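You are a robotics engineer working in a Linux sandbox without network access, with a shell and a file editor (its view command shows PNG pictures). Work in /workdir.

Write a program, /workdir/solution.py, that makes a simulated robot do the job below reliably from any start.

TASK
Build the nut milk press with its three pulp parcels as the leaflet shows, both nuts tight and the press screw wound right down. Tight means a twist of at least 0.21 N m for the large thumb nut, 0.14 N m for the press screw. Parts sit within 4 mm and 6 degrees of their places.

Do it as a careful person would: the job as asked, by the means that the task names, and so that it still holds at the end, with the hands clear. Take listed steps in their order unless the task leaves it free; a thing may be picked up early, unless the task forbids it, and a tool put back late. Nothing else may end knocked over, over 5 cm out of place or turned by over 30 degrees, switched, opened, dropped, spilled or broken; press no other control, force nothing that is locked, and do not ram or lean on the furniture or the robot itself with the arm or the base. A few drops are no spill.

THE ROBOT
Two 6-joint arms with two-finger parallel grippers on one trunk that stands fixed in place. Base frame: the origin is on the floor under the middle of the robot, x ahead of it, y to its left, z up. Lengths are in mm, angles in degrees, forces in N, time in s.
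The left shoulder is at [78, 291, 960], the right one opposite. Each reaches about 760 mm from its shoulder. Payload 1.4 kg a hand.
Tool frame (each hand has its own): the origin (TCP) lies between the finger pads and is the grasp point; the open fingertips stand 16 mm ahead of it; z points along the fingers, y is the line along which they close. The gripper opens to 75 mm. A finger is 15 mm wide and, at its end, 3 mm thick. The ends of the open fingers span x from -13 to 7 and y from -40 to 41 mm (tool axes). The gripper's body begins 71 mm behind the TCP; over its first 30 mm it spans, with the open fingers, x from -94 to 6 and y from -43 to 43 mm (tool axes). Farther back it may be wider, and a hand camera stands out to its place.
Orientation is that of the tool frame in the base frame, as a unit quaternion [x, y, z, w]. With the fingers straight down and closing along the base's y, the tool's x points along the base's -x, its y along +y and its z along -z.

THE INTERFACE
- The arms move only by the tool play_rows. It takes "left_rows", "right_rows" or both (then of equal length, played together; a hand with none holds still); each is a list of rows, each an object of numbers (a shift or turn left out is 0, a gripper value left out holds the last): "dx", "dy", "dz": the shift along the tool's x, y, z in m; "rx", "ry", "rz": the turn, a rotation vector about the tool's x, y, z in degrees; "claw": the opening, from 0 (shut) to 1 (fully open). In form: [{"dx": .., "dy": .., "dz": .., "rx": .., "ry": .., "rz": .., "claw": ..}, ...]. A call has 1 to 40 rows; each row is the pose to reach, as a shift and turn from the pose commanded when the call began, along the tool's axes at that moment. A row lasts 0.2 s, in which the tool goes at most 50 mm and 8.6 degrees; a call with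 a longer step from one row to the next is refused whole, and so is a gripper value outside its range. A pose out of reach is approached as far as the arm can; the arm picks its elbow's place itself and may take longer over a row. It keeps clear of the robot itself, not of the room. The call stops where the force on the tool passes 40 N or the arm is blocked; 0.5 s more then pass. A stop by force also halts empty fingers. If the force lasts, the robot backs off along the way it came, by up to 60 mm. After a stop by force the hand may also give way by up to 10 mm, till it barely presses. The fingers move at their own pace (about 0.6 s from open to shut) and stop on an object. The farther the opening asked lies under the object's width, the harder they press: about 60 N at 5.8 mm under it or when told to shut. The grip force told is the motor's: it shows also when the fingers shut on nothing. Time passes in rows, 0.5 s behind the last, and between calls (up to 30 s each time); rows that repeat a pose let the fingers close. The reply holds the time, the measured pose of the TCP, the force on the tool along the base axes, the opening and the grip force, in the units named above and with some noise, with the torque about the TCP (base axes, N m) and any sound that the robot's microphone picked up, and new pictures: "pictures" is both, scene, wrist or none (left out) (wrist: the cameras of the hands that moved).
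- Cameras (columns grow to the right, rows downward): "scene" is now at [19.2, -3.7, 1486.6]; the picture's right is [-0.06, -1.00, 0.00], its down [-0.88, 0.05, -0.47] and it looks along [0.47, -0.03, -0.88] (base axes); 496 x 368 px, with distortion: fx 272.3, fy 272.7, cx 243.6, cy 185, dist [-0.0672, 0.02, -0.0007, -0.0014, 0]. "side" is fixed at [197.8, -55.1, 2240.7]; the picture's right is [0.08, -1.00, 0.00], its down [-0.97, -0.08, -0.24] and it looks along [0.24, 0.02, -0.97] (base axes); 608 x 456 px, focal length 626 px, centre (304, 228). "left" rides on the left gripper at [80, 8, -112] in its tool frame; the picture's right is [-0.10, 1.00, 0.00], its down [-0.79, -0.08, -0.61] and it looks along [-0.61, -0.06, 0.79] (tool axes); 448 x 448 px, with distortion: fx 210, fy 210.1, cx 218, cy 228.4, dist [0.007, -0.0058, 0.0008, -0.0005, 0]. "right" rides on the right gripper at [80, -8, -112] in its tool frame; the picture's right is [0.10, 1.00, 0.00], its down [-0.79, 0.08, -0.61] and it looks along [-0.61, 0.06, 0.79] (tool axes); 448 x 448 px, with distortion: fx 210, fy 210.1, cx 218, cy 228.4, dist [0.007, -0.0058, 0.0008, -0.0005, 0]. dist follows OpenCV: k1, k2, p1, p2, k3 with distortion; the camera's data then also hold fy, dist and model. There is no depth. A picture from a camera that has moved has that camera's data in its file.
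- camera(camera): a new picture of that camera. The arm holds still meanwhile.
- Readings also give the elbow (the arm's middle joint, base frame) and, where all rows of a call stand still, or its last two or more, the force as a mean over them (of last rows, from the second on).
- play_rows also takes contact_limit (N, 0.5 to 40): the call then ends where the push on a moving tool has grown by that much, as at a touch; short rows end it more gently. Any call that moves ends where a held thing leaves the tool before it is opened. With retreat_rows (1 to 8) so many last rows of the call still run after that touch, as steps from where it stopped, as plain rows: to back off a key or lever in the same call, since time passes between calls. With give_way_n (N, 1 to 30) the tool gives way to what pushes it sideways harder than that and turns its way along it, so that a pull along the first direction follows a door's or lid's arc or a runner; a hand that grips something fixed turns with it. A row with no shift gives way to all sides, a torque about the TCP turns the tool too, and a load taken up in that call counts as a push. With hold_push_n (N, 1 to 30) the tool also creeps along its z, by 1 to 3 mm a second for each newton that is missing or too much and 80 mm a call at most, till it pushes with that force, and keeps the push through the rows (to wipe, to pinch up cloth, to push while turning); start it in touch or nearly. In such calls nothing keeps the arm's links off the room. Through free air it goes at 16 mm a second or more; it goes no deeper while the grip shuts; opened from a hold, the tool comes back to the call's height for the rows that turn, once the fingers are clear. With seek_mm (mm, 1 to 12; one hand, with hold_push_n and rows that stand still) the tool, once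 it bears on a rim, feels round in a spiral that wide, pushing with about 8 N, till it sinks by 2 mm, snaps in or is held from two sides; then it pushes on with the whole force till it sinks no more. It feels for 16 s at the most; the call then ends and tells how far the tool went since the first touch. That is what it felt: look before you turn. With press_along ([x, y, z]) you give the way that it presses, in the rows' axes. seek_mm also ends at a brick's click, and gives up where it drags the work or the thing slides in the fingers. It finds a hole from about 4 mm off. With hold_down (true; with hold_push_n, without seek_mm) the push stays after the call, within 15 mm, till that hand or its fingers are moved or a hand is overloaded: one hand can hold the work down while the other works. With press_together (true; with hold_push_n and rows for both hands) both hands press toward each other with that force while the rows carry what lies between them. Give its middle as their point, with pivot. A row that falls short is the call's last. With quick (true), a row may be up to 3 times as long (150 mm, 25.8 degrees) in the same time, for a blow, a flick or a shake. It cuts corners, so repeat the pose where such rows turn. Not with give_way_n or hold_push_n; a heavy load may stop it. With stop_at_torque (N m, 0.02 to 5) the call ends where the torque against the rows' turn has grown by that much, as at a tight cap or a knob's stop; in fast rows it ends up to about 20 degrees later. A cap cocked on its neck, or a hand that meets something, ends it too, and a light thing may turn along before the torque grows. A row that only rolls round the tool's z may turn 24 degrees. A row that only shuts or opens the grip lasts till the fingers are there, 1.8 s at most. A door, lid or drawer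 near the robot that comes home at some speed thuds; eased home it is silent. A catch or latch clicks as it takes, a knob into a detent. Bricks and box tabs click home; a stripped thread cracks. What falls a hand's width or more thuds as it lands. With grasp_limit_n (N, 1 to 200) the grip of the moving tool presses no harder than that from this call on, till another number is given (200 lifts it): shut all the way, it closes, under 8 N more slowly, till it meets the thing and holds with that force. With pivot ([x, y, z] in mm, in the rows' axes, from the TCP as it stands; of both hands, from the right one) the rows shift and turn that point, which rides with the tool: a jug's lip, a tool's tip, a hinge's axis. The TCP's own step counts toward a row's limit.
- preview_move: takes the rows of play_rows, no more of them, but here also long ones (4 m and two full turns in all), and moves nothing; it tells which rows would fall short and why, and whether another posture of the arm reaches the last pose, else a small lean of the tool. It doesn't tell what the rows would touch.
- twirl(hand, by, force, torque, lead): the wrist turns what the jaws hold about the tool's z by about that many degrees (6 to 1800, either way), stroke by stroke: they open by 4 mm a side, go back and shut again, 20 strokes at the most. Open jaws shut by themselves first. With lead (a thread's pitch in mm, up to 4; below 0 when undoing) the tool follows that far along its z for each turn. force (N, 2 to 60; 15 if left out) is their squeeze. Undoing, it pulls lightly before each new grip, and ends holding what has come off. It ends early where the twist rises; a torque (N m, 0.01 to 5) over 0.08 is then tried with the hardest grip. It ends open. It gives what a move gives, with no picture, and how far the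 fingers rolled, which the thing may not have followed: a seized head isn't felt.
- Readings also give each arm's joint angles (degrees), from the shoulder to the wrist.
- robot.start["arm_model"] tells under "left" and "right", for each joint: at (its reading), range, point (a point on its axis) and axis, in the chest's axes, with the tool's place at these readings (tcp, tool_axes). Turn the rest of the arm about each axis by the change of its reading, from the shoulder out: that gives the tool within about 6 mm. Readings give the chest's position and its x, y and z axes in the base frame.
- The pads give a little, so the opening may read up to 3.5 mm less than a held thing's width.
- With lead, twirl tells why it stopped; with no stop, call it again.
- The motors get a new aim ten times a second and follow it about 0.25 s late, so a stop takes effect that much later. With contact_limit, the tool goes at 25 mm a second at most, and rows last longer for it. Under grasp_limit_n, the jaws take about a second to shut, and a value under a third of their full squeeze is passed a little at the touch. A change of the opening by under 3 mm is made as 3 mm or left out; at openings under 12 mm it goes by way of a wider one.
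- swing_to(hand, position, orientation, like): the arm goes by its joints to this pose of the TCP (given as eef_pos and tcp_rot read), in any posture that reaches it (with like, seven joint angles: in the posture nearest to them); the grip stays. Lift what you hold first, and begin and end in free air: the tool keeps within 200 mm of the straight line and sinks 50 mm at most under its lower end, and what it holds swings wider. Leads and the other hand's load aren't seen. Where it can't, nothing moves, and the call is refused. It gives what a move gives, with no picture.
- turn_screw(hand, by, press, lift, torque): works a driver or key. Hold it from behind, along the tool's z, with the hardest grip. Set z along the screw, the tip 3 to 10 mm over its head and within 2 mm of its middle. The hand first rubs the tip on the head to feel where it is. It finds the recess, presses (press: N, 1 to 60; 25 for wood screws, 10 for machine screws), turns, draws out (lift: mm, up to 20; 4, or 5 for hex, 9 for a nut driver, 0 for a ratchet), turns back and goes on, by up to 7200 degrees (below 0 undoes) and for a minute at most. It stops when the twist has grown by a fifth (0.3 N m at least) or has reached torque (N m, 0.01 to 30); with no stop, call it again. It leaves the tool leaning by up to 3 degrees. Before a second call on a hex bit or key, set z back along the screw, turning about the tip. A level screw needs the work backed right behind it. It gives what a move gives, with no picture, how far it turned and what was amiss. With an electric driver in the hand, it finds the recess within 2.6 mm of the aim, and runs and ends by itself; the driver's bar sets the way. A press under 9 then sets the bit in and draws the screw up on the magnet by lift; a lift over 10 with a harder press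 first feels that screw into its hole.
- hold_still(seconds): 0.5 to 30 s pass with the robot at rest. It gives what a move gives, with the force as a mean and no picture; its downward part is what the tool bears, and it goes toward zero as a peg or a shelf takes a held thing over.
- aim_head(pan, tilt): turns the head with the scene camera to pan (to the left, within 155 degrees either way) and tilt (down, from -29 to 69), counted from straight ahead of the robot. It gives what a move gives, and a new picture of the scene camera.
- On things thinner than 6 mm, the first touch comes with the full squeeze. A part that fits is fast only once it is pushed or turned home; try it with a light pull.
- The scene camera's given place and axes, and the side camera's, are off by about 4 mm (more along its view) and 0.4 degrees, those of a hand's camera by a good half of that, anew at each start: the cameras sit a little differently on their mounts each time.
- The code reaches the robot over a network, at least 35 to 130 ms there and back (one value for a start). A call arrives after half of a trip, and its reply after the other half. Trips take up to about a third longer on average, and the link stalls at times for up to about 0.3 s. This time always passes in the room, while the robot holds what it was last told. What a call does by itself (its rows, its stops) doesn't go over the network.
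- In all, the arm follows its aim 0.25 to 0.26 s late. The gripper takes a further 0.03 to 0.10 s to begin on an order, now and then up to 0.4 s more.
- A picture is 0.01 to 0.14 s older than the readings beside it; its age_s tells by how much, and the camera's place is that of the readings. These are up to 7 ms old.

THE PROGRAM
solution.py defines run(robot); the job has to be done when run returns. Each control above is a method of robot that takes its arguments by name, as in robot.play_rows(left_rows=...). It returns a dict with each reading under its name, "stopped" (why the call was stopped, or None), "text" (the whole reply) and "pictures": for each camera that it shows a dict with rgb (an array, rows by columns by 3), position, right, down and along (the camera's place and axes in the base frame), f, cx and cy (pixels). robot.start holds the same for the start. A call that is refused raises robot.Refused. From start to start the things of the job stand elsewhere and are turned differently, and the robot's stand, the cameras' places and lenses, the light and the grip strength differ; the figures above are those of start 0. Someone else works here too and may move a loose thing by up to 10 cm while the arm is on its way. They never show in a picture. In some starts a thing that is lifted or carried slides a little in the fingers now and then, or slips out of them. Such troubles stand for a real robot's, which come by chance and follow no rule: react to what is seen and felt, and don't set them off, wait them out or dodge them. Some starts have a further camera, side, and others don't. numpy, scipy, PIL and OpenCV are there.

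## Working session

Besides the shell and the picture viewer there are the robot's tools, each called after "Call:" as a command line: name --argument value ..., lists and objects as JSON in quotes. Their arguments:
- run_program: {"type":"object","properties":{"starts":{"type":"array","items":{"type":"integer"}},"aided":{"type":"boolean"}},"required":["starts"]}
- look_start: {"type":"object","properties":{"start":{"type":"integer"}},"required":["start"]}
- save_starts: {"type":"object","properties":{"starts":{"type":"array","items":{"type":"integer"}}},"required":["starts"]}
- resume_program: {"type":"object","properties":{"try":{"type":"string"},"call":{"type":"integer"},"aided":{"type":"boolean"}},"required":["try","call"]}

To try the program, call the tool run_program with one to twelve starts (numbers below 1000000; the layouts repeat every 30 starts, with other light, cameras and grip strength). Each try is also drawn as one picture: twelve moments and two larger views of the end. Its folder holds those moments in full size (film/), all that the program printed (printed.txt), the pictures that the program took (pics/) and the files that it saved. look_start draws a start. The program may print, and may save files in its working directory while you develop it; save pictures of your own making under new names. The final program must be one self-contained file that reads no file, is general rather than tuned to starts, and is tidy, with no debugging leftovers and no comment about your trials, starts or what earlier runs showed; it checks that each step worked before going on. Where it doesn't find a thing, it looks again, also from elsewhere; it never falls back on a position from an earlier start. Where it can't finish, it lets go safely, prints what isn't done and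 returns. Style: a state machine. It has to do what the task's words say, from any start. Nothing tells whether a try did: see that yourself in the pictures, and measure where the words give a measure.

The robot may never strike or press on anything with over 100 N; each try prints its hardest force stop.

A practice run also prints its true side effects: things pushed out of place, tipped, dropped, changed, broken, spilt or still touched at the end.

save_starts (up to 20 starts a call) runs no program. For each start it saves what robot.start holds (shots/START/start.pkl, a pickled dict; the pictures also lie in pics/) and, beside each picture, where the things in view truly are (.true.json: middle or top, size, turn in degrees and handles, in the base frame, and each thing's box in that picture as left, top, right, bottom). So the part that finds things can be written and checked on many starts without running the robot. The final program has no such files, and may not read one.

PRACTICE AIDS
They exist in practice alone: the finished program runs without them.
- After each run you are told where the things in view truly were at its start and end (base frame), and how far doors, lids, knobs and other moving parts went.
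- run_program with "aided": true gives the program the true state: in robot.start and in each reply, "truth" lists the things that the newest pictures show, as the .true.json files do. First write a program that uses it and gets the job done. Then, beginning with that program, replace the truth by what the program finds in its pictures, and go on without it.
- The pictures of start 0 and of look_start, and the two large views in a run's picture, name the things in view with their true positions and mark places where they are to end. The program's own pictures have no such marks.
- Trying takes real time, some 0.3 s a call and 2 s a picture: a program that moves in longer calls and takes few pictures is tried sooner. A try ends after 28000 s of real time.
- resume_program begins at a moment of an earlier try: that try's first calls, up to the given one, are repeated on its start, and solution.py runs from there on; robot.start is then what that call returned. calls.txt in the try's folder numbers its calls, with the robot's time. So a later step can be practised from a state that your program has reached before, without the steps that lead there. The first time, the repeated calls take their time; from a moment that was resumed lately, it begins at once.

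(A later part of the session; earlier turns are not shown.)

```bash
cd /workdir; cat src/j_job.py
```

```text
# ------------------------------------------------------------------ the job

def leaning(kind, angle):
    """Tips a part about its lower edge on the side of negative y; about the opposite edge for an angle below zero."""
    edge = flat(0, -np.sign(angle) * SHAPES[kind].corners[:, 1].max())
    return edge @ pose(rot('x', angle), 0) @ inv(edge)


class Step:
    """A step of the leaflet: the part, its seat on the base, and the edges (height, tolerance) it has to pass."""

    def __init__(self, kind, x, y, z, edges, clear=0.0, lean=0.0, beyond=0.0, draw=0.0, thread=0.0, torque=0.0):
        self.kind, self.seat = kind, flat(x, y, z)
        self.clear = clear                         # it is first brought so much farther from the plinth
        self.lean, self.beyond = lean, beyond      # it goes in near edge first, aimed so far beyond its seat,
        self.draw = draw                           # and is drawn so far toward the robot, up against its guide
        self.thread, self.torque = thread, torque  # it is wound down by so much, and tightened till the wrist reads this twist
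        self.edges = [(height - z, tolerance) for height, tolerance in edges]
        self.rise = self.edges[0][0] + 18
        self.thing, self.fits, self.heights = None, 0, []

    def seats(self, arm, base):
        """The poses in which the part may be let go."""
        if self.thread:
            return [about(arm, base @ self.seat, -STROKE / 2)]
        away = np.sign(base[0, 1])
        T = base @ self.seat @ flat(0, away * self.beyond) @ leaning(self.kind, away * self.lean)
        return [T] if self.kind == 'pan' else turns(self.kind, T)

    def suits(self, grasp):
        """A threaded part is held upright, and the pan so that the camera sees past it."""
        blind = self.kind == 'pan' and (grasp.T @ camera_mount(1))[1, 3] > 20
        return grasp.hold.final and not blind and not (self.thread and grasp.tilt)


STROKE = 180.0
OVER_POSTS = [(STUD_Z, 1.2), (SHOULDER_Z, 0.4)]
ON_STUDS = [(STUD_Z, 0.4)]
GUIDED = ('cup', 'sieve', 'pan')        # these may get caught on the rim or pins round their seat
PLAIN = ('parcel', 'block')             # these show too few edges for a lean to be seen


def leaflet():
    return [Step('cup', 0, RING_Y, 14, [(19.4, 0.6)], clear=16, lean=7, beyond=4.5, draw=8),
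            Step('sieve', 0, RING_Y, 38, [(50, 0.5)], clear=8),
            Step('pan', 0, POST_Y, 68, [(74, 0.6)], lean=4, beyond=4, draw=7),
            Step('short rack', 0, POST_Y, 72, [(77, 0.6)], lean=10, beyond=3, draw=5),
            Step('parcel', 0, POST_Y, 82, [(83, 0.6)], lean=10, beyond=2.8),
            Step('rack', 0, POST_Y, 98, OVER_POSTS),
            Step('parcel', 0, POST_Y, 106, [(107, 0.6)]),
            Step('rack', 0, POST_Y, 122, OVER_POSTS),
            Step('parcel', 0, POST_Y, 130, [(131, 0.6)]),
            Step('board', 0, POST_Y, 146, OVER_POSTS),
            Step('block', 0, POST_Y, 157.5, [(162, 0.5)]),
            Step('bar', 0, POST_Y, 178, ON_STUDS),
            Step('collar', -POST_X, POST_Y, 192, ON_STUDS),
            Step('collar', POST_X, POST_Y, 192, ON_STUDS),
            Step('nut', -POST_X, POST_Y, 200, ON_STUDS, thread=9, torque=0.55),
            Step('nut', POST_X, POST_Y, 200, ON_STUDS, thread=9, torque=0.55),
            Step('screw', 0, POST_Y, 173.5, [(192, 0.4)], thread=14, torque=0.48)]


class Job(Hands):
    """The state machine: each state is a method that returns the next one."""

    def __init__(self, robot):
        super().__init__(robot)
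        self.steps, self.done = leaflet(), 0
        self.tries = self.troubles = self.moves = 0
        self.aimed_at = self.haul = None

    @property
    def step(self):
        return self.steps[self.done]

    def seat(self):
        """Where the held part is to go, by the newest sight of the base."""
        return self.world.base.T @ self.aimed_at

    def run(self, state):
        while state:
            trace(state)
            try:
                state = state()
            except (Trouble, self.robot.Refused) as trouble:
                note('Trouble:', trouble)
                self.troubles += 1
                state = self.recover
            self.tries += 1
            if state and (self.troubles > 7 or self.tries > 80):
                state = self.give_up

    def wake(self):
        for arm in self.arms:
            arm.jump(inverse(arm.root, arm.station(230, arm.q[0] * arm.side, 1030, 10)))
        return self.survey

    def survey(self):
        self.overview()
        self.scan(self.right, 14)
        self.scan(self.left)
        self.world.trim_table()
        return self.search

    def loose(self, kind):
        return [thing for thing in self.world.known if thing.kind == kind and not thing.fitted]

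    def final_grasps(self, step, base, obstacles):
        """The grasps with which the left arm can set the step's part on the base, as {grasp: (cost, seat)}."""
        return options(self.left, obstacles, filter(step.suits, GRASPS[step.kind]), step.seats(self.left, base), step.rise - step.thread, snug=True)

    def shift(self, thing, wanted, kept=()):
        """Moves a part to a free spot, or at least draws it nearer."""
        if thing.kind in RESTS and tilt_of(thing.place) > 45:
            move = choose_righting(self.world, self.arms, thing)
        else:
            move = choose_move(self.world, self.arms, thing, wanted, kept)
        if move:
            cost, arm, grasp, start, end = move
            trace('   shift', thing.kind, arm.name, cost, 'tilt', grasp.tilt, grasp.hold.x, grasp.hold.y, thing.place[:2, 3], yaw_of(thing.place), end[:2, 3], yaw_of(end))
            if not thing.arm:
                self.pick(arm, thing, grasp, start)
            self.put(arm, end)
        return bool(move)

    def later_grasps(self, kind, base):
        """The grasps that will serve for such a part when its turn comes."""
        empty = Obstacles(self.world, self.world.things, [(self.world.base.shape, base)])
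        return self.final_grasps([step for step in self.steps if step.kind == kind][-1], base, empty)

    def set_aside(self, things, sweep, base):
        """Moves one of these things off the outlines of the sweep."""
        for thing in sorted(things, key=lambda thing: -np.linalg.norm(thing.T[:3, 3] - self.left.root)):
            if thing.kind not in ('screw', 'holder') and self.shift(thing, self.later_grasps(thing.kind, base), sweep):
                return True
        return False

    def draw_nearer(self, thing):
        """Drags a part that no hand can take, or first clears the way for that."""
        if takeable(self.arms, Obstacles(self.world, [thing]), thing.kind, thing.T):
            return False
        drag = choose_drag(self.world, self.arms, thing)
        if drag:
            arm, hook, shift, poses, blocking = drag
            if not self.set_aside(blocking, [thing.shape.footprint(T) for T in poses], self.world.base.T):
                self.draw_in(thing, arm, hook, shift)
        return bool(drag)

    def place_base(self):
        site, base = Site(self.world, self.left), self.world.base
        if not self.haul or any(thing.kind == 'holder' for thing in site.in_the_way(self.haul)):
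            self.haul = site.plan()
        steps = self.haul
        trace('   base', base.T[:2, 3], yaw_of(base.T), site.reach, np.abs([post_at(base.T, post) - site.root for post in (0, 1)]))
        if not steps:
            return self.fetch
        things = list(site.in_the_way(steps))
        trace('   plan', ''.join(str(post) for post, _ in steps), steps[-1][1][:2, 3], yaw_of(steps[-1][1]), [thing.kind for thing in things])
        margin = Shape().box(0, 244, 200, 0, 1)
        if not (self.set_aside(things, [margin.footprint(T) for _, T in steps], steps[-1][1]) or any(map(self.draw_nearer, things))):
            tolerated = next(things[:n] for n in range(len(things) + 1) if site.clear_part(steps, things[:n]))
            self.haul = None
            self.pull(site.clear_part(steps, tolerated), tolerated)
        return self.place_base

    def choose_grasp(self, things, lean=0):
        """The grasps that serve for the step, and the cheapest way to take one of these things: cost, thing, grasp, pose."""
        step, arm = self.step, self.left
        finals = self.final_grasps(step, self.world.base.T, Obstacles(self.world, [thing for thing in things if thing.fitted]))
        if not finals:
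            raise Trouble(f'no grasp for setting the {step.kind} in')
        plans = []
        for thing in things:
            starts = turns(step.kind, upright(thing) @ leaning(step.kind, lean))
            plans += [(cost + finals[grasp][0] - grasp.cost, thing, grasp, start) for grasp, (cost, start) in
                      options(arm, Obstacles(self.world, [thing]), finals, starts, HOVER, thing.fitted).items()]
        plan = min(plans, key=lambda plan: plan[0], default=None)
        if plan:
            self.aimed_at = inv(self.world.base.T) @ finals[plan[2]][1]
        return finals, plan

    def fetch(self):
        """Gets the next part into the left hand."""
        step, things = self.step, self.loose(self.step.kind)
        if step.thing and step.thing.fitted:
            return self.wind if step.thread else self.revisit
        if not things:
            return self.search
        finals, plan = self.choose_grasp(things)
        best = min(cost for cost, _ in finals.values())
        trace('   fetch', step.kind, 'best', best, 'plan', plan and plan[0])
        if not plan or plan[0] > best + 20 + 20 * self.moves:
            self.moves += 1
            things.sort(key=lambda thing: np.linalg.norm(thing.T[:3, 3] - self.left.root))
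            if any(self.shift(thing, finals) for thing in things):
                return self.fetch
        if not plan:
            if any(map(self.draw_nearer, things)):
                return self.fetch
            raise Trouble(f'no way to take the {step.kind}')
        trace('   take', 'tilt', plan[2].tilt, plan[2].hold.x, plan[2].hold.y, plan[3][:2, 3], yaw_of(plan[3]))
        self.pick(self.left, *plan[1:])
        return self.fit

    def revisit(self, anyway=False):
        """Has another look at a part that was left on the press, and takes it up again unless it sits after all."""
        thing, arm = self.step.thing, self.left
        plan = next(filter(None, (self.choose_grasp([thing], lean)[1] for lean in (0, 4, -4, 7, -7, 10, -10))), None)
        if not plan:
            self.travel(arm, raised(about(arm, self.world.base.T @ self.step.seat, 25 * (self.troubles % 3 - 1)) @ tool((0, 0, 0), 0, 15), 110), 75)
            if self.sits(3.8):
                return self.advance
            raise Trouble(f'no way to take the {thing.kind} off the press')
        grasp, start = plan[2:]
        thing.T = thing.T @ flat(0, 0, 0, yaw_of(start) - yaw_of(thing.T))
        hold = inv(upright(thing)) @ start @ grasp.T
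        self.travel(arm, raised(start @ grasp.T, HOVER), grasp.opening)
        if self.sits(3.5) and not anyway:
            return self.advance
        self.take(arm, thing, grasp, upright(thing) @ hold)
        return self.fit

    def step_back(self):
        """The part underneath may be why this one doesn't fit: sets this one aside, and that one in afresh."""
        self.shift(self.left.held, {})
        self.done -= 1
        return self.revisit(anyway=True)

    def fit(self):
        """Sets the held part on the press."""
        step, arm, thing = self.step, self.left, self.left.held
        step.fits += 1
        if step.fits == 3 and self.done and self.steps[self.done - 1].draw:
            return self.step_back
        self.travel(arm, arm.reachable(shifted(self.seat() @ inv(thing.T), self.world.base.T[:3, :3] @ (0, -step.clear, step.rise))))
        self.inspect(arm, 4)
        for lip, tolerance in step.edges:
            self.thread(arm, self.seat, lip, lip - step.thread, tolerance, step.draw)
        if lip - step.thread > 8:
            arm.follow(arm.line(raised(self.seat() @ inv(thing.T), -5), 0.2))
            self.inspect(arm, 0.5)
            trace('   down', untwist(inv(self.seat()) @ thing.place))
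        step.thing, thing.fitted = thing, True
        if step.thread:
            self.centre(thing.place[2, 3] - 1)
            arm.held, step.heights = None, []
            self.let_go()
            return self.wind
        self.release(arm, HOVER, self.world.base.T @ step.seat)
        return self.check

    def sits(self, slack=3.2):
        """Whether the step's part lies in its place. It is fitted to a new picture lying flat, and also tipped and raised."""
        thing, view = self.step.thing, self.inspect(self.left, 1)
        seat, (length, _, tall) = raised(self.world.base.T @ self.step.seat, 0.5), thing.shape.size
        tips, lying = thing.kind in GUIDED, levelled(thing.T, seat)
        fit = self.world.best_fit(view, thing, [lying, pose(lying[:3, :3], seat[:3, 3])], (3, 3, 0.05, 0.02, 0.02, 3))
        trace('   lies', *fit[:2], (inv(seat) @ fit[2])[:2, 3], 'let go', (inv(seat) @ thing.T)[:3, 3])
        if thing.kind not in PLAIN:
            leans = [(0, 0)] + [(side * 8, 0) for side in (-1, 1) if tips] + [(0, side * min(8, 450 / length)) for side in (-1, 1)]
            starts = [lying @ flat(0, 0, tall + rise) @ twist(np.array([0, 0, 0, *lean, 0.0])) @ flat(0, 0, -tall)
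                      for lean in leans for rise in (0, 5)]
            free = self.world.best_fit(view, thing, starts + [thing.T] * tips, (3, 3, 3, 4 if tips else 0.05, 4, 3))
            sunk = free[2][2, 3] < seat[2, 3] - 1.5
            if free[1] > fit[1] + (0.2 if sunk else 0.05 if tips else 0.1):
                fit = free
            trace('   free', *free[:2], (inv(seat) @ free[2])[:3, 3], tilt_of(free[2]), fit is free)
        let_go, found = inv(seat) @ thing.T, inv(seat) @ fit[2]
        self.adopt(fit)
        turn = wrap(yaw_of(found), thing.shape.period) if thing.shape.period >= 180 else 0
        aside = min(np.hypot(*found[:2, 3]), np.hypot(*(3 * found + let_go)[:2, 3]) / 4)
        if aside > slack + 0.6 * (thing.kind == 'block') or abs(found[2, 3]) > 3 or abs(turn) > 4 or tips and tilt_of(found) > max(2.6, 180 / length):
            return False
        self.world.put(thing, levelled(thing.T, seat), (1, 1, 0.5, 0.2, 0.2, 1))
        return True

    def adopt(self, fit):
        """Takes a fit for the pose of the step's part. After a poor one the part counts as lost."""
        quality, _, T = fit
        if quality < 0.55:
            self.step.thing.lost, self.step.thing.fallen = True, self.troubles > 0
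            raise Trouble(f'the {self.step.kind} is not seen on the press')
        self.world.put(self.step.thing, T, (1, 1, 0.7, 0.3, 0.3, 1))

    def height(self):
        """Sees how far above its seat the threaded part is."""
        thing, view = self.step.thing, self.inspect(self.left, 1)
        seat = self.world.base.T @ self.step.seat
        starts = [flat(*seat[:2, 3], thing.T[2, 3] + rise, yaw) for rise in (-4, 0, 4) for yaw in range(0, int(thing.shape.period) or 1, 15)]
        fit = self.world.best_fit(view, thing, starts, (0.8, 0.8, 3, 0.8, 0.8, 8))
        trace('   lies', *fit[:2], (inv(seat) @ fit[2])[:3, 3])
        self.adopt(fit)
        self.centre(thing.T[2, 3])
        return thing.T[2, 3] - seat[2, 3]

    def centre(self, height):
        """Takes the threaded part to be upright on its axis, at this height."""
        thing = self.step.thing
        self.world.put(thing, flat(*(self.world.base.T @ self.step.seat)[:2, 3], height, yaw_of(thing.place)), (0.5, 0.5, 1.5, 1, 1, 3))

    def regrip(self, roll, squeeze):
        """Takes the threaded part with the hand turned by roll; tells how far above its seat it is."""
        arm, thing = self.left, self.step.thing
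        grasp = GRASPS[thing.kind][0]
        if gap(arm.pose, thing.T @ grasp.T)[0] < 12:
            self.turn(arm, thing, roll, free=True)
        else:
            self.travel(arm, arm.reachable(raised(about(arm, thing.T, roll) @ grasp.T, 24)), grasp.opening + 4)
            self.inspect(arm, 4)
            arm.follow(arm.line(about(arm, thing.T, roll) @ grasp.T, 0.15), free=True)
        height = self.height()
        arm.trim(about(arm, thing.T, roll) @ grasp.T, 1.5)
        arm.relax()
        arm.grip(0, grasp_limit_n=squeeze)
        if abs(arm.opening - grasp.hold.width - 1) > 6:
            raise Trouble(f'the jaws missed the {thing.kind}')
        return height

    def let_go(self):
        self.left.relax()
        self.left.grip(GRASPS[self.step.kind][0].opening + 4)

    def twist_felt(self):
        return self.left.reply['left_wrist_torque'][2]

    def wind(self):
        """Gives the threaded part half a turn with a light grip."""
        heights = self.step.heights
        heights.append(self.regrip(-STROKE / 2, 15))
        binds = self.turn(self.left, self.step.thing, STROKE / 2, 1.5, stop_at_torque=0.15) or self.twist_felt() > 0.27
        stalled = len(heights) > 4 and heights[-1] > heights[-5] - 0.8
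        self.let_go()
        if heights[-1] < 3.5:
            return self.tighten if binds or stalled else self.wind
        return self.unwind if stalled else self.wind

    def unwind(self):
        """Turns a part back that has made no headway, so that its thread may catch afresh."""
        self.regrip(STROKE / 2, 30)
        self.turn(self.left, self.step.thing, -STROKE / 2, -1)
        self.let_go()
        self.step.heights = []
        return self.wind

    def tighten(self):
        """Turns on in short steps with a hard grip till the wrist feels the twist."""
        step, arm = self.step, self.left
        self.regrip(-60, 60)
        for end in range(-54, 80, 6):
            self.turn(arm, step.thing, end, 0.0, 0.4)
            if self.twist_felt() > step.torque:
                self.let_go()
                arm.follow(arm.line(arm.reachable(raised(arm.pose, 30))))
                return self.check
        self.let_go()
        return self.tighten

    def check(self):
        """Goes on if the part that was let go sits in its place; else it is fetched again."""
        if not (self.height() < 4.5 if self.step.thread else self.sits()):
            raise Trouble(f'the {self.step.kind} does not sit')
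        return self.advance

    def advance(self):
        note(f'Step {self.done + 1} done: {self.step.kind}')
        self.done += 1
        self.tries = self.troubles = self.moves = 0
        self.left.shunned, self.right.shunned = [], []
        return self.fetch if self.done < len(self.steps) else self.finish

    def finish(self):
        self.back_off(self.left)
        for arm in self.arms:
            self.park(arm)
        note('The press is built.')

    def search(self):
        """Looks for what is missing, with the head and then with the hands' cameras from further places."""
        looks = [lambda: self.overview(), lambda: self.overview(-18), lambda: self.overview(40), lambda: self.scan(self.left, -16),
                 lambda: self.scan(self.right), lambda: self.scan(self.left, 16), lambda: self.scan(self.right, 32)]
        for look in looks:
            if any(self.world.missing(kind) for kind in LOOKS if kind != 'holder'):
                look()
        trace('   missing', [kind for kind in LOOKS if self.world.missing(kind)])
        if self.world.missing('holder') and not self.world.missing('screw'):
            self.world.add('holder', self.world.of_kind('screw')[0].T, 1)
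        for thing in self.world.things:
            thing.lost &= not thing.fitted
            thing.fallen = thing.lost and thing.kind in PARTS
            if thing.fallen and self.troubles < 3:
                raise Trouble(f'the {thing.kind} does not lie on the table')
        if self.world.missing('base') or not (self.loose(self.step.kind) or self.step.thing and self.step.thing.fitted):
            raise Trouble(f'the {"base" if self.world.missing("base") else self.step.kind} is nowhere to be seen')
        return self.fetch if self.done else self.place_base

    def write_off(self, arm):
        """Notes that the held thing has fallen: onto its seat if it was over that, else to somewhere on the table."""
        thing, place, seat = arm.held, arm.held.place, self.world.base.T @ self.step.seat
        arm.held, thing.fitted = None, thing.kind == self.step.kind and np.linalg.norm(place[:2, 3] - seat[:2, 3]) < 25
        self.world.put(thing, flat(*place[:2, 3], seat[2, 3] if thing.fitted else TABLE, yaw_of(place)), LYING)
        thing.lost = thing.fallen = not thing.fitted
        if thing.fitted:
            self.step.thing = thing

    def clear_hands(self):
        """Takes the hands clear and sets down what they still hold."""
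        for arm in self.arms:
            arm.relax(rows=2)
            if arm.held and abs(arm.opening - arm.grasp.hold.width + 1) > 5:
                self.write_off(arm)
            if not arm.held and arm.squeeze > 3:
                arm.grip(arm.opening + 16)
            self.back_off(arm)
            if arm.held:
                arm.held.fitted = False
                if not self.shift(arm.held, {}):
                    raise Trouble(f'no place to set the {arm.held.kind} down')

    def recover(self):
        if self.errand:
            self.errand[0].shunned.append(self.errand[1])
        self.haul = self.errand = None
        unsure = [base for base in self.world.of_kind('base') if (base.quality or 1) < 0.55]
        self.clear_hands()
        if self.done == len(self.steps):
            return self.finish
        if any(thing.fallen for thing in self.world.things):
            return self.salvage
        self.overview(also=unsure)
        return self.search if all(arm.calibrated for arm in self.arms) else self.survey

    def salvage(self):
        """Finds out how a fallen part lies, and moves it unless it stands level on the table."""
        thing = next(thing for thing in self.world.things if thing.fallen)
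        thing.fallen = False
        self.locate(thing, 20 * (self.troubles % 3 - 1), 0.15 if self.troubles < 2 else 0.1)
        if not thing.lost and thing.askew:
            thing.fallen = self.shift(thing, self.later_grasps(thing.kind, self.world.base.T))
        self.errand = None
        return self.recover

    def give_up(self):
        with suppress(Trouble, self.robot.Refused):
            self.clear_hands()
            for arm in self.arms:
                self.park(arm)
        note('Not done:', ', '.join(step.kind for step in self.steps[self.done:]) or 'taking the hands back')
```

```bash
cd /workdir; cat src/h_skills.py
```

```text
# ------------------------------------------------------------------ looking, picking and placing

HOVER = 40.0
SURVEY = [(230, -8, 985, 0, 0), (440, -30, 1030, 22, 0), (260, -40, 985, 0, 20),
          (440, 0, 1030, 22, -15), (230, 35, 985, 0, -20), (440, 32, 1030, 22, 15)]


def note(*words):
    print(*words, flush=True)


def about(arm, T, roll):
    """The upright pose at T's place that is turned clockwise by roll from the arm's heading."""
    return flat(*T[:3, 3], bearing(T[:3, 3] - arm.root) - roll)


def upright(thing):
    """The level pose that is nearest to a thing's, at the height where it is gripped."""
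    hold = PARTS[thing.kind].holds[0]
    point = flat(0, hold.y, (hold.low + hold.high) / 2)
    return flat(*(thing.T @ point)[:3, 3], yaw_of(thing.T)) @ inv(point)


class Hands:
    """What the two arms can do with the things in the world."""

    def __init__(self, robot):
        self.robot, self.world = robot, World()
        self.left, self.right = self.arms = [Arm(robot, self.world, name) for name in ('left', 'right')]
        self.left.both = self.right.both = self.arms
        self.drag = 10.0               # the force that it takes to slide the base
        self.errand = None             # the arm that was last sent somewhere, and the pose it was sent to

    def go(self, arm, goal, opening):
        """Takes an arm round the things on the table to the joint angles goal."""
        if arm.adrift:
            self.back_off(arm)
            arm.jump(arm.q)
        width = max(arm.opening, opening or 0)
        corners = route(arm, Obstacles(self.world), goal, width)
        if not corners:
            self.back_off(arm, width)
            corners = route(arm, Obstacles(self.world), goal, width)
        if not corners:
            raise Trouble(f'no way for the {arm.name} arm')
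        arm.follow(arm.pace(corners), opening, free=True)

    def park(self, arm):
        rest = inverse(arm.root, arm.station(230, 75, 1030, 10))
        if np.abs(arm.q - rest).max() > 6:
            self.go(arm, rest, 75)

    def travel(self, arm, T, opening=None):
        self.errand, goal = (arm, T), arm.solve(T)
        if goal is None:
            raise Trouble(f'out of the {arm.name} arm\'s reach')
        self.park(self.right if arm is self.left else self.left)
        self.go(arm, goal, opening)

    def back_off(self, arm, width=0):
        """Takes the hand up until it is clear, drawing it in where the arm is too short for that."""
        obstacles = Obstacles(self.world)
        for _ in range(10):
            if obstacles.allow(arm, arm.q, max(arm.opening, width), ROOMY, arm.held):
                break
            try:
                goals = arm.line(arm.reachable(raised(arm.pose, 24)), 0.3)
            except Trouble:
                goals = arm.pace([arm.q, np.clip(arm.q - (0, 3, 0, 0, 0, 0), JOINT_LOW + 2, JOINT_HIGH - 2)], 0.3)
            arm.follow(goals)

    def head_view(self, pan=12):
        for arm in self.arms:
            self.park(arm)
        return View(self.robot.aim_head(pan=pan, tilt=55)['pictures']['scene'])

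    def overview(self, pan=12, also=()):
        """Checks with the head's camera where the loose things lie, and looks for those that are missing."""
        view = self.head_view(pan)
        unsure = [thing for thing in self.world.known if not (thing.fitted or thing.askew or thing.kind in ('base', 'holder'))] + list(also)
        self.world.search(view, True, unsure)
        for thing in unsure:
            thing.lost &= not self.world.vacant(thing.kind, thing.T)

    def scan(self, arm, turn=0):
        """Looks over the arm's side of the table; this also calibrates the arm."""
        views, obstacles = [], Obstacles(self.world)
        for reach, heading, height, tilt, roll in SURVEY:
            q = inverse(arm.root, arm.station(reach, heading + turn, height, tilt, roll))
            if obstacles.allow(arm, q, 75, ROOMY):
                self.travel(arm, arm.true_pose(q), 75)
                views.append(arm.view())
        if not arm.calibrated:
            arm.find_mount(views)
        for view in views:
            self.world.search(arm.take_in(view))

    def look_over(self, spot, turn):
        """Takes pictures of a spot from two sides."""
        arm, obstacles, views = min(self.arms, key=lambda arm: np.linalg.norm(spot - arm.root)), Obstacles(self.world), []
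        for roll in (turn - 45, turn + 45):
            poses = (tool(spot, bearing(spot - arm.root), tilt, roll) @ flat(0, 0, -back) for back in (130, 180, 240, 300) for tilt in (10, 25, 40, 0, 55))
            T = next((T for T in poses if (q := arm.solve(T, 2)) is not None and obstacles.allow(arm, q, 75, ROOMY)), None)
            if T is not None:
                self.travel(arm, T, 75)
                views.append(arm.look())
        return views

    def spots_to_search(self, thing):
        """Where a lost thing was last, and then where the head's camera shows something like it."""
        yield thing.T[:3, 3]
        chart = Chart(self.head_view(), self.world.table)
        for _, T in chart.strangers(thing.kind, 0, self.world.table, self.world)[:3] if chart.usable else ():
            yield T[:3, 3]

    def locate(self, thing, turn, least):
        """Looks for a part that may lie anyhow. It stays lost unless a fit has at least this merit."""
        thing.lost, merit, T = True, least, None
        for spot in self.spots_to_search(thing):
            found = find_fallen(self.world, self.look_over(spot, turn), thing, spot)
            merit, T = max([(merit, T)] + found, key=lambda fit: fit[0])
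            trace('   sought', thing.kind, 'call', self.robot.calls, spot, *[x for m, U in sorted(found, key=lambda fit: -fit[0])[:1] for x in (m, U[:3, 3], tilt_of(U))])
            if merit > 0.25:
                break
        if T is not None and not (thing.fitted and gap(T, thing.T)[0] < 8):
            thing.fitted = False
            self.world.put(thing, T, LOOSE / 2)
            if not thing.askew:
                self.world.move(thing, levelled(T, flat(0, 0, TABLE)), 2)

    def confirm(self, arm, thing):
        """Makes sure from close by that the thing is where it is believed to be, unless another one hides it."""
        self.world.doubt([thing], LYING * [1.5, 1.5, 1, 1, 1, 1.0 * bool(thing.shape.period)])
        view = arm.look()
        before, quality = thing.T, thing.quality
        self.world.search(view, doubted=[] if thing.askew else [thing])
        trace('   confirm', thing.kind, quality, thing.lost, gap(before, thing.T)[0])
        if thing.lost and (quality is None or quality > 0.57):
            thing.lost = False
        if thing.lost or gap(before, thing.T)[0] > 15:
            raise Trouble(f'the {thing.kind} has been moved')
        if thing.T is not before:
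            arm.look()

    def widest(self, arm, thing, grasp, T):
        """The widest opening, up to the grasp's own, at which the fingers are clear of the other things at the pose T."""
        obstacles, least = Obstacles(self.world, [thing]), grasp.hold.width + 10
        return next((width for width in np.arange(grasp.opening, least, -3) if obstacles.allow(arm, arm.q, width, T=T)), least)

    def pick(self, arm, thing, grasp, start):
        """Takes a thing up from the table."""
        self.world.put(thing, start, LOOSE / 2 if thing.askew else LYING * 1.5)
        self.travel(arm, raised(start @ grasp.T, HOVER), grasp.opening)
        thing.fallen = True
        self.confirm(arm, thing)
        self.take(arm, thing, grasp, thing.T @ grasp.T)
        thing.fallen = False

    def take(self, arm, thing, grasp, target):
        """Goes down from above to the pose target, grips the thing and lifts it."""
        above, opening = raised(target, grasp.hold.high - grasp.hold.low + 6), self.widest(arm, thing, grasp, target)
        arm.follow(arm.line(above), opening, free=True)
        arm.trim(above, 2.5)
        arm.follow(arm.line(target, 0.15))
        arm.trim(target, 1.5)
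        trace('   at grasp', untwist(inv(target) @ arm.pose))
        if arm.pose[2, 3] - target[2, 3] > grasp.hold.high - grasp.hold.low - 2:
            raise Trouble(f'the fingers do not get down beside the {thing.kind}')
        arm.relax()
        arm.grip(0, grasp_limit_n=PARTS[thing.kind].squeeze)
        trace('   closed', arm.opening, arm.squeeze)
        if abs(arm.opening - grasp.hold.width + 1) > 5:
            arm.grip(opening)
            raise Trouble(f'the jaws missed the {thing.kind}')
        T = inv(arm.pose) @ thing.T
        T = twist(np.r_[0, 0, 0, -untwist(T @ grasp.T)[3:] * (1, 0, bool(thing.shape.period))]) @ T
        T[1, 3] -= apply(T, np.array([grasp.hold.x, grasp.hold.y, (grasp.hold.low + grasp.hold.high) / 2]))[1]
        self.world.put(thing, T, [1.0, 1.0, 0.8, 1, 1, 1], arm)
        arm.held, arm.grasp = thing, grasp
        arm.follow(arm.line(arm.reachable(raised(arm.pose, HOVER))))
        if thing.fitted:
            thing.fitted = False
            self.back_off(arm)
        self.inspect(arm)
        trace('   lifted', thing.quality, untwist(inv(T) @ thing.T), 'z', thing.place[2, 3] - TABLE)

    def inspect(self, arm, shift=0.0):
        """Takes a picture at rest. The held thing may have slid in the fingers, and the press by about shift on the table."""
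        arm.relax()
        view, held, base = arm.view(), arm.held, self.world.base
        if held:
            self.world.doubt([held], (0.5, 0.1, 0.5, 0.15, 0.6, 0.15), np.eye(4))
        for doubt in (shift, 6, 15):
            self.world.doubt(self.world.press, LYING * [doubt, doubt, 1, 1, 1, doubt / 4])
            arm.take_in(view)
            if not shift or (base.quality or 0) > 0.7:
                break
        if shift and (base.quality or 0) < 0.55:
            raise Trouble('the base is not where it was')
        if held:
            self.follow_slide(arm, view)
        return view

    def follow_slide(self, arm, view):
        """Fits the held thing afresh, slid or turned in the fingers, and takes that pose if it is clearly closer."""
        thing = arm.held
        kept = self.world.best_fit(view, thing, [thing.place], np.full(6, 0.3))
        slides = [(0, 0, 0), (0, 7, 0), (5, 7, 0), (-5, 7, 0), (0, -5, 0), (0, 0, 10), (0, 0, -10)]
        slides += [(0, 0, side * turn) for side in (-1, 1) for turn in (20, 28, 36, 44) if kept[0] < 0.55]
        starts = [arm.pose @ pose(rot('y', turn), (x, 0, z + 8)) @ flat(0, 0, -8) @ thing.T for x, z, turn in slides]
        _, closeness, T = fit = self.world.best_fit(view, thing, starts, (2.5, 2.5, 2.5, 2, 2, 1))
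        trace('     held', *kept[:2], *fit[:2], untwist(inv(arm.pose) @ fit[2] @ inv(thing.T)))
        sunk = T[2, 3] < kept[2][2, 3] - 2
        if closeness > kept[1] + (0.07 if sunk else 0.13):
            self.world.put(thing, inv(arm.pose) @ T, (1.5, 1.5, 1.5, 1.5, 1.5, 1), arm)
            arm.take_in(view)

    def release(self, arm, rise, ground):
        """Lets the held thing go onto the level surface that passes through the pose ground."""
        thing, grasp = arm.held, arm.grasp
        opening = self.widest(arm, thing, grasp, arm.pose)
        self.world.put(thing, levelled(thing.place, ground), np.full(6, 1.2))
        arm.held = None
        arm.relax()
        arm.grip(opening)
        arm.follow(arm.line(arm.reachable(raised(arm.pose, 12)), 0.2))
        arm.follow(arm.line(arm.reachable(raised(arm.pose, rise - 12))), grasp.opening)

    def put(self, arm, target):
        """Sets the held thing down on the table."""
        thing = arm.held

        def over(height):
            return arm.reachable(raised(target @ inv(thing.T), height))

        self.travel(arm, over(HOVER))
        self.inspect(arm)
        arm.follow(arm.line(over(6)), free=True)
        arm.follow(arm.line(over(-6), 0.15))
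        trace('   put', untwist(inv(target) @ thing.place))
        self.release(arm, HOVER, target)
        arm.look()
        self.world.put(thing, levelled(thing.T, target), LYING * 1.5)

    def motions(self, arm):
        """How the held thing's origin and heading change with one degree of each joint."""
        _, points, axes = chain(arm.root, arm.q)
        return np.vstack([np.radians(np.cross(axes, arm.held.place[:3, 3] - points)).T, axes[:, 2]])

    def align(self, arm, target, tolerance):
        """Trims the wrist until lowering the shoulder alone would land the held thing on the target."""
        oblong = arm.held.shape.period >= 180
        joints = [1, 3, 4, 5] if oblong else [1, 3, 4]
        misses = []
        for _ in range(8):
            place, J, change = arm.held.place, self.motions(arm), np.zeros(6)
            miss = np.r_[target[:3, 3] - place[:3, 3], wrap(yaw_of(target) - yaw_of(place))]
            change[joints] = np.linalg.solve(J[:len(joints), joints], miss[:len(joints)])
            change[1] = 0
            wrist = J @ change
            misses.append(np.hypot(*wrist[:2]) + abs(np.radians(wrist[3])) * arm.held.shape.size[0] / 2 * oblong)
            if np.hypot(*wrist[:2]) + abs(np.radians(wrist[3])) * arm.held.shape.size[0] / 2 * oblong < tolerance:
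                break
            arm.pulse(change)
        trace('     align', np.array(misses))

    def land(self, arm, target, tolerance, depth, draw):
        """Lowers the held thing through the pose target() and on by depth, drawing it in half way; tells how deep it got."""
        thing = arm.held
        arm.follow(arm.line(raised(target() @ inv(thing.T), 5), 0.25), free=True)
        for _ in range(2):
            self.inspect(arm, 0.5)
            trace('   hover', thing.quality, self.world.base.quality, untwist(inv(target()) @ thing.place))
            self.align(arm, target(), tolerance)
        J, height = self.motions(arm), thing.place[2, 3] - target()[2, 3]
        down, inward = np.eye(6)[1] / -J[2, 1], np.eye(6)[3] / np.hypot(*J[:2, 3])
        path = [(share * (height + depth / 2), 0) for share in (0.15, 0.4, 0.7, 1)]
        path += [(height + depth / 2, share * draw) for share in (0.3, 0.7, 1, 1) if draw]
        path += [(height + share * depth, draw) for share in (0.75, 1)]
        arm.follow([arm.q + down * sunk + inward * drawn for sunk, drawn in path])
        trace('   lowered', untwist(inv(target()) @ thing.place))
        self.inspect(arm, 0.5)
        half = thing.shape.corners.max(0) * (1, 1, 0)
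        heights = apply(inv(target()) @ thing.place, np.clip(thing.shape.corners, -half, half))[:, 2]
        trace('   seen', thing.quality, untwist(inv(target()) @ thing.place), 'proud', heights.max())
        return -heights.max()

    def thread(self, arm, seat, lip, room, tolerance, draw):
        """Gets the held thing past an edge lip above the pose seat(), with room to sink in; aims a little aside when it catches."""
        for attempt in range(9):
            aside = rot('z', 137 * attempt)[:, 0] * 0.45 * np.sqrt(max(0, attempt - 1)) + (0, 0, lip)
            if self.land(arm, lambda: shifted(seat(), aside), tolerance, min(room, 8) + 3.5, draw) > min(0.4 * room, 3) or room < 2:
                return
        raise Trouble(f'the {arm.held.kind} does not go in')

    def roll_of(self, arm, thing):
        """How far the hand that is round a threaded part is turned clockwise from the arm's heading."""
        return wrap(bearing(thing.T[:3, 3] - arm.root) - yaw_of(arm.pose @ inv(GRASPS[thing.kind][0].T)))

    def turn(self, arm, thing, end, sink=0.0, speed=1.0, **options):
        """Rolls the hand round a threaded part's axis up to the angle end; tells whether a rising twist stopped it."""
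        start = self.roll_of(arm, thing)
        poses = [about(arm, raised(thing.T, -sink * share), start + (end - start) * share) @ GRASPS[thing.kind][0].T
                 for share in np.linspace(0, 1, int(abs(end - start) / 10) + 2)]
        goals = [arm.solve(arm.reachable(T)) for T in poses]
        if any(q is None for q in goals):
            raise Trouble(f'the {arm.name} arm can\'t turn the {thing.kind} there')
        try:
            arm.follow(arm.pace([arm.q] + goals, speed), **options)
        except Trouble:
            if 'torque' not in (arm.reply['stopped'] or ''):
                raise
        trace('     turned', start, self.roll_of(arm, thing), bool(arm.reply['stopped']), 'lag', arm.aim - arm.q, arm.reply['left_force'], arm.reply['left_wrist_torque'], arm.opening, arm.squeeze)
        return bool(arm.reply['stopped'])

    def pull(self, steps, tolerated):
        """Takes the base by a post and draws it on, planning anew as it goes, for as long as that post serves."""
        arm, base, post = self.left, self.world.base, steps[0][0]
        height, tilt = choose_post_grip(self.world, arm, post, first_leg(steps))

        def grip():
            return post_grip(arm, post_at(base.T, post), height, tilt)

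        def standoff(T):
            back, obstacles = -rot('z', bearing(T[:3, 3] - arm.root))[:, 0], Obstacles(self.world)
            poses = [shifted(T, back * far + (0, 0, up)) for far, up in ((50, 10), (50, 22), (35, 40), (25, 60), (0, 115))]
            poses = [U for U in poses if arm.solve(U, 1) is not None] or poses[-1:]
            return next((U for U in poses[:-1] if obstacles.allow(arm, arm.solve(U), 56, ROOMY)), poses[-1])

        self.travel(arm, standoff(grip()), 56)
        self.world.doubt(self.world.press, LYING * [2, 2, 1, 1, 1, 1])
        arm.look()
        if (base.quality or 0) < 0.4:
            raise Trouble('the base is not where it was')
        arm.follow(arm.line(shifted(grip(), grip()[:3, 2] * (4, 4, 0)), 0.3), free=True)
        arm.relax()
        arm.grip(0, grasp_limit_n=45)
        trace('   post', post, height, tilt, base.quality, arm.opening)
        for _ in range(20 * (8 < arm.opening < 18)):
            shifts = [post_at(T, post) - post_at(base.T, post) for T in first_leg(steps)]
            if not self.tug(post, [shift for shift in shifts if abs(shift) < 56][-1:] or shifts[:1], height, tilt):
                break
            site = Site(self.world, arm)
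            steps = site.clear_part(site.plan(post), tolerated)
            if not steps or steps[0][0] != post:
                break
        arm.grip(56)
        arm.follow(arm.line(standoff(arm.pose)))
        self.overview(also=[] if (base.quality or 0) > 0.5 else [base])

    def tug(self, post, shifts, height, tilt):
        """Draws the held post a short way, leaning into the base's friction; tells whether the grip is still good."""
        arm, base, shift = self.left, self.world.base, shifts[0]
        start, way = planar(arm.pose)[0], shift / abs(shift)
        goals = [arm.solve(post_grip(arm, start + shift * share, height, tilt)) for share in (0, 0.1, 0.3, 0.5, 0.7, 0.9, 1, 1)]
        if any(q is None for q in goals) or not Obstacles(self.world, self.world.press).allow(arm, goals[-1], 14):
            return False
        force = np.array([way.real, way.imag, 0]) * self.drag
        arm.send([aim + arm.push(force, q) for aim, q in zip(arm.lead(goals)[0], goals)])
        tipped = arm.pose[2, 3] - TABLE - height
        arm.relax(rows=2)
        arm.relax()
        before = post_at(base.T, post)
        guess = dragged(base.T, POSTS[post], planar(arm.pose)[0] - start)[-1]
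        self.world.move(base, guess, 5)
        arm.look()
        moved, slip = (post_at(base.T, post) - before) / way, post_at(base.T, post) - planar(arm.pose)[0]
        trace('     tug', self.drag, np.round(shift), np.round(moved), 'up', tipped, 'slip', np.round(slip), base.quality, untwist(inv(guess) @ base.T)[[0, 1, 5]], base.T[:2, 3], yaw_of(base.T))
        self.drag = np.clip(self.drag + np.clip(0.12 * (abs(shift) - moved.real), -3, 3), 2, 16)
        outward = (slip * np.exp(-1j * np.radians(bearing(arm.pose[:2, 2])))).real
        return tipped < 12 and outward < 7 and abs(slip) < 16 and (base.quality or 0) > 0.4

    def draw_in(self, thing, arm, hook, shift):
        """Lays the shut fingers behind a far part and draws it along the table."""
        local = inv(thing.T) @ hook
        self.back_off(arm)
        arm.grip(0, grasp_limit_n=20)
        self.travel(arm, raised(hook, 30))
        self.confirm(arm, thing)
        hook = arm.reachable(thing.T @ local)
        arm.follow(arm.line(hook, 0.2))
        trace('   hooked', thing.T[:2, 3], yaw_of(thing.T), arm.pose[:3, 3] - hook[:3, 3], arm.q)
        goals = [arm.q] * 2 + arm.line(shifted(hook, shift), 0.2)
        force = shift / np.linalg.norm(shift) * 2 - (0, 0, 3.5)
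        arm.send([aim + arm.push(force, q) for aim, q in zip(arm.lead(goals)[0], goals)])
        trace('   drawn', shift, arm.pose[:3, 3] - hook[:3, 3])
        arm.relax()
        arm.follow(arm.line(arm.reachable(raised(arm.pose, 35))))
        self.overview()
        trace('   now at', thing.lost, thing.T[:2, 3], yaw_of(thing.T))
```

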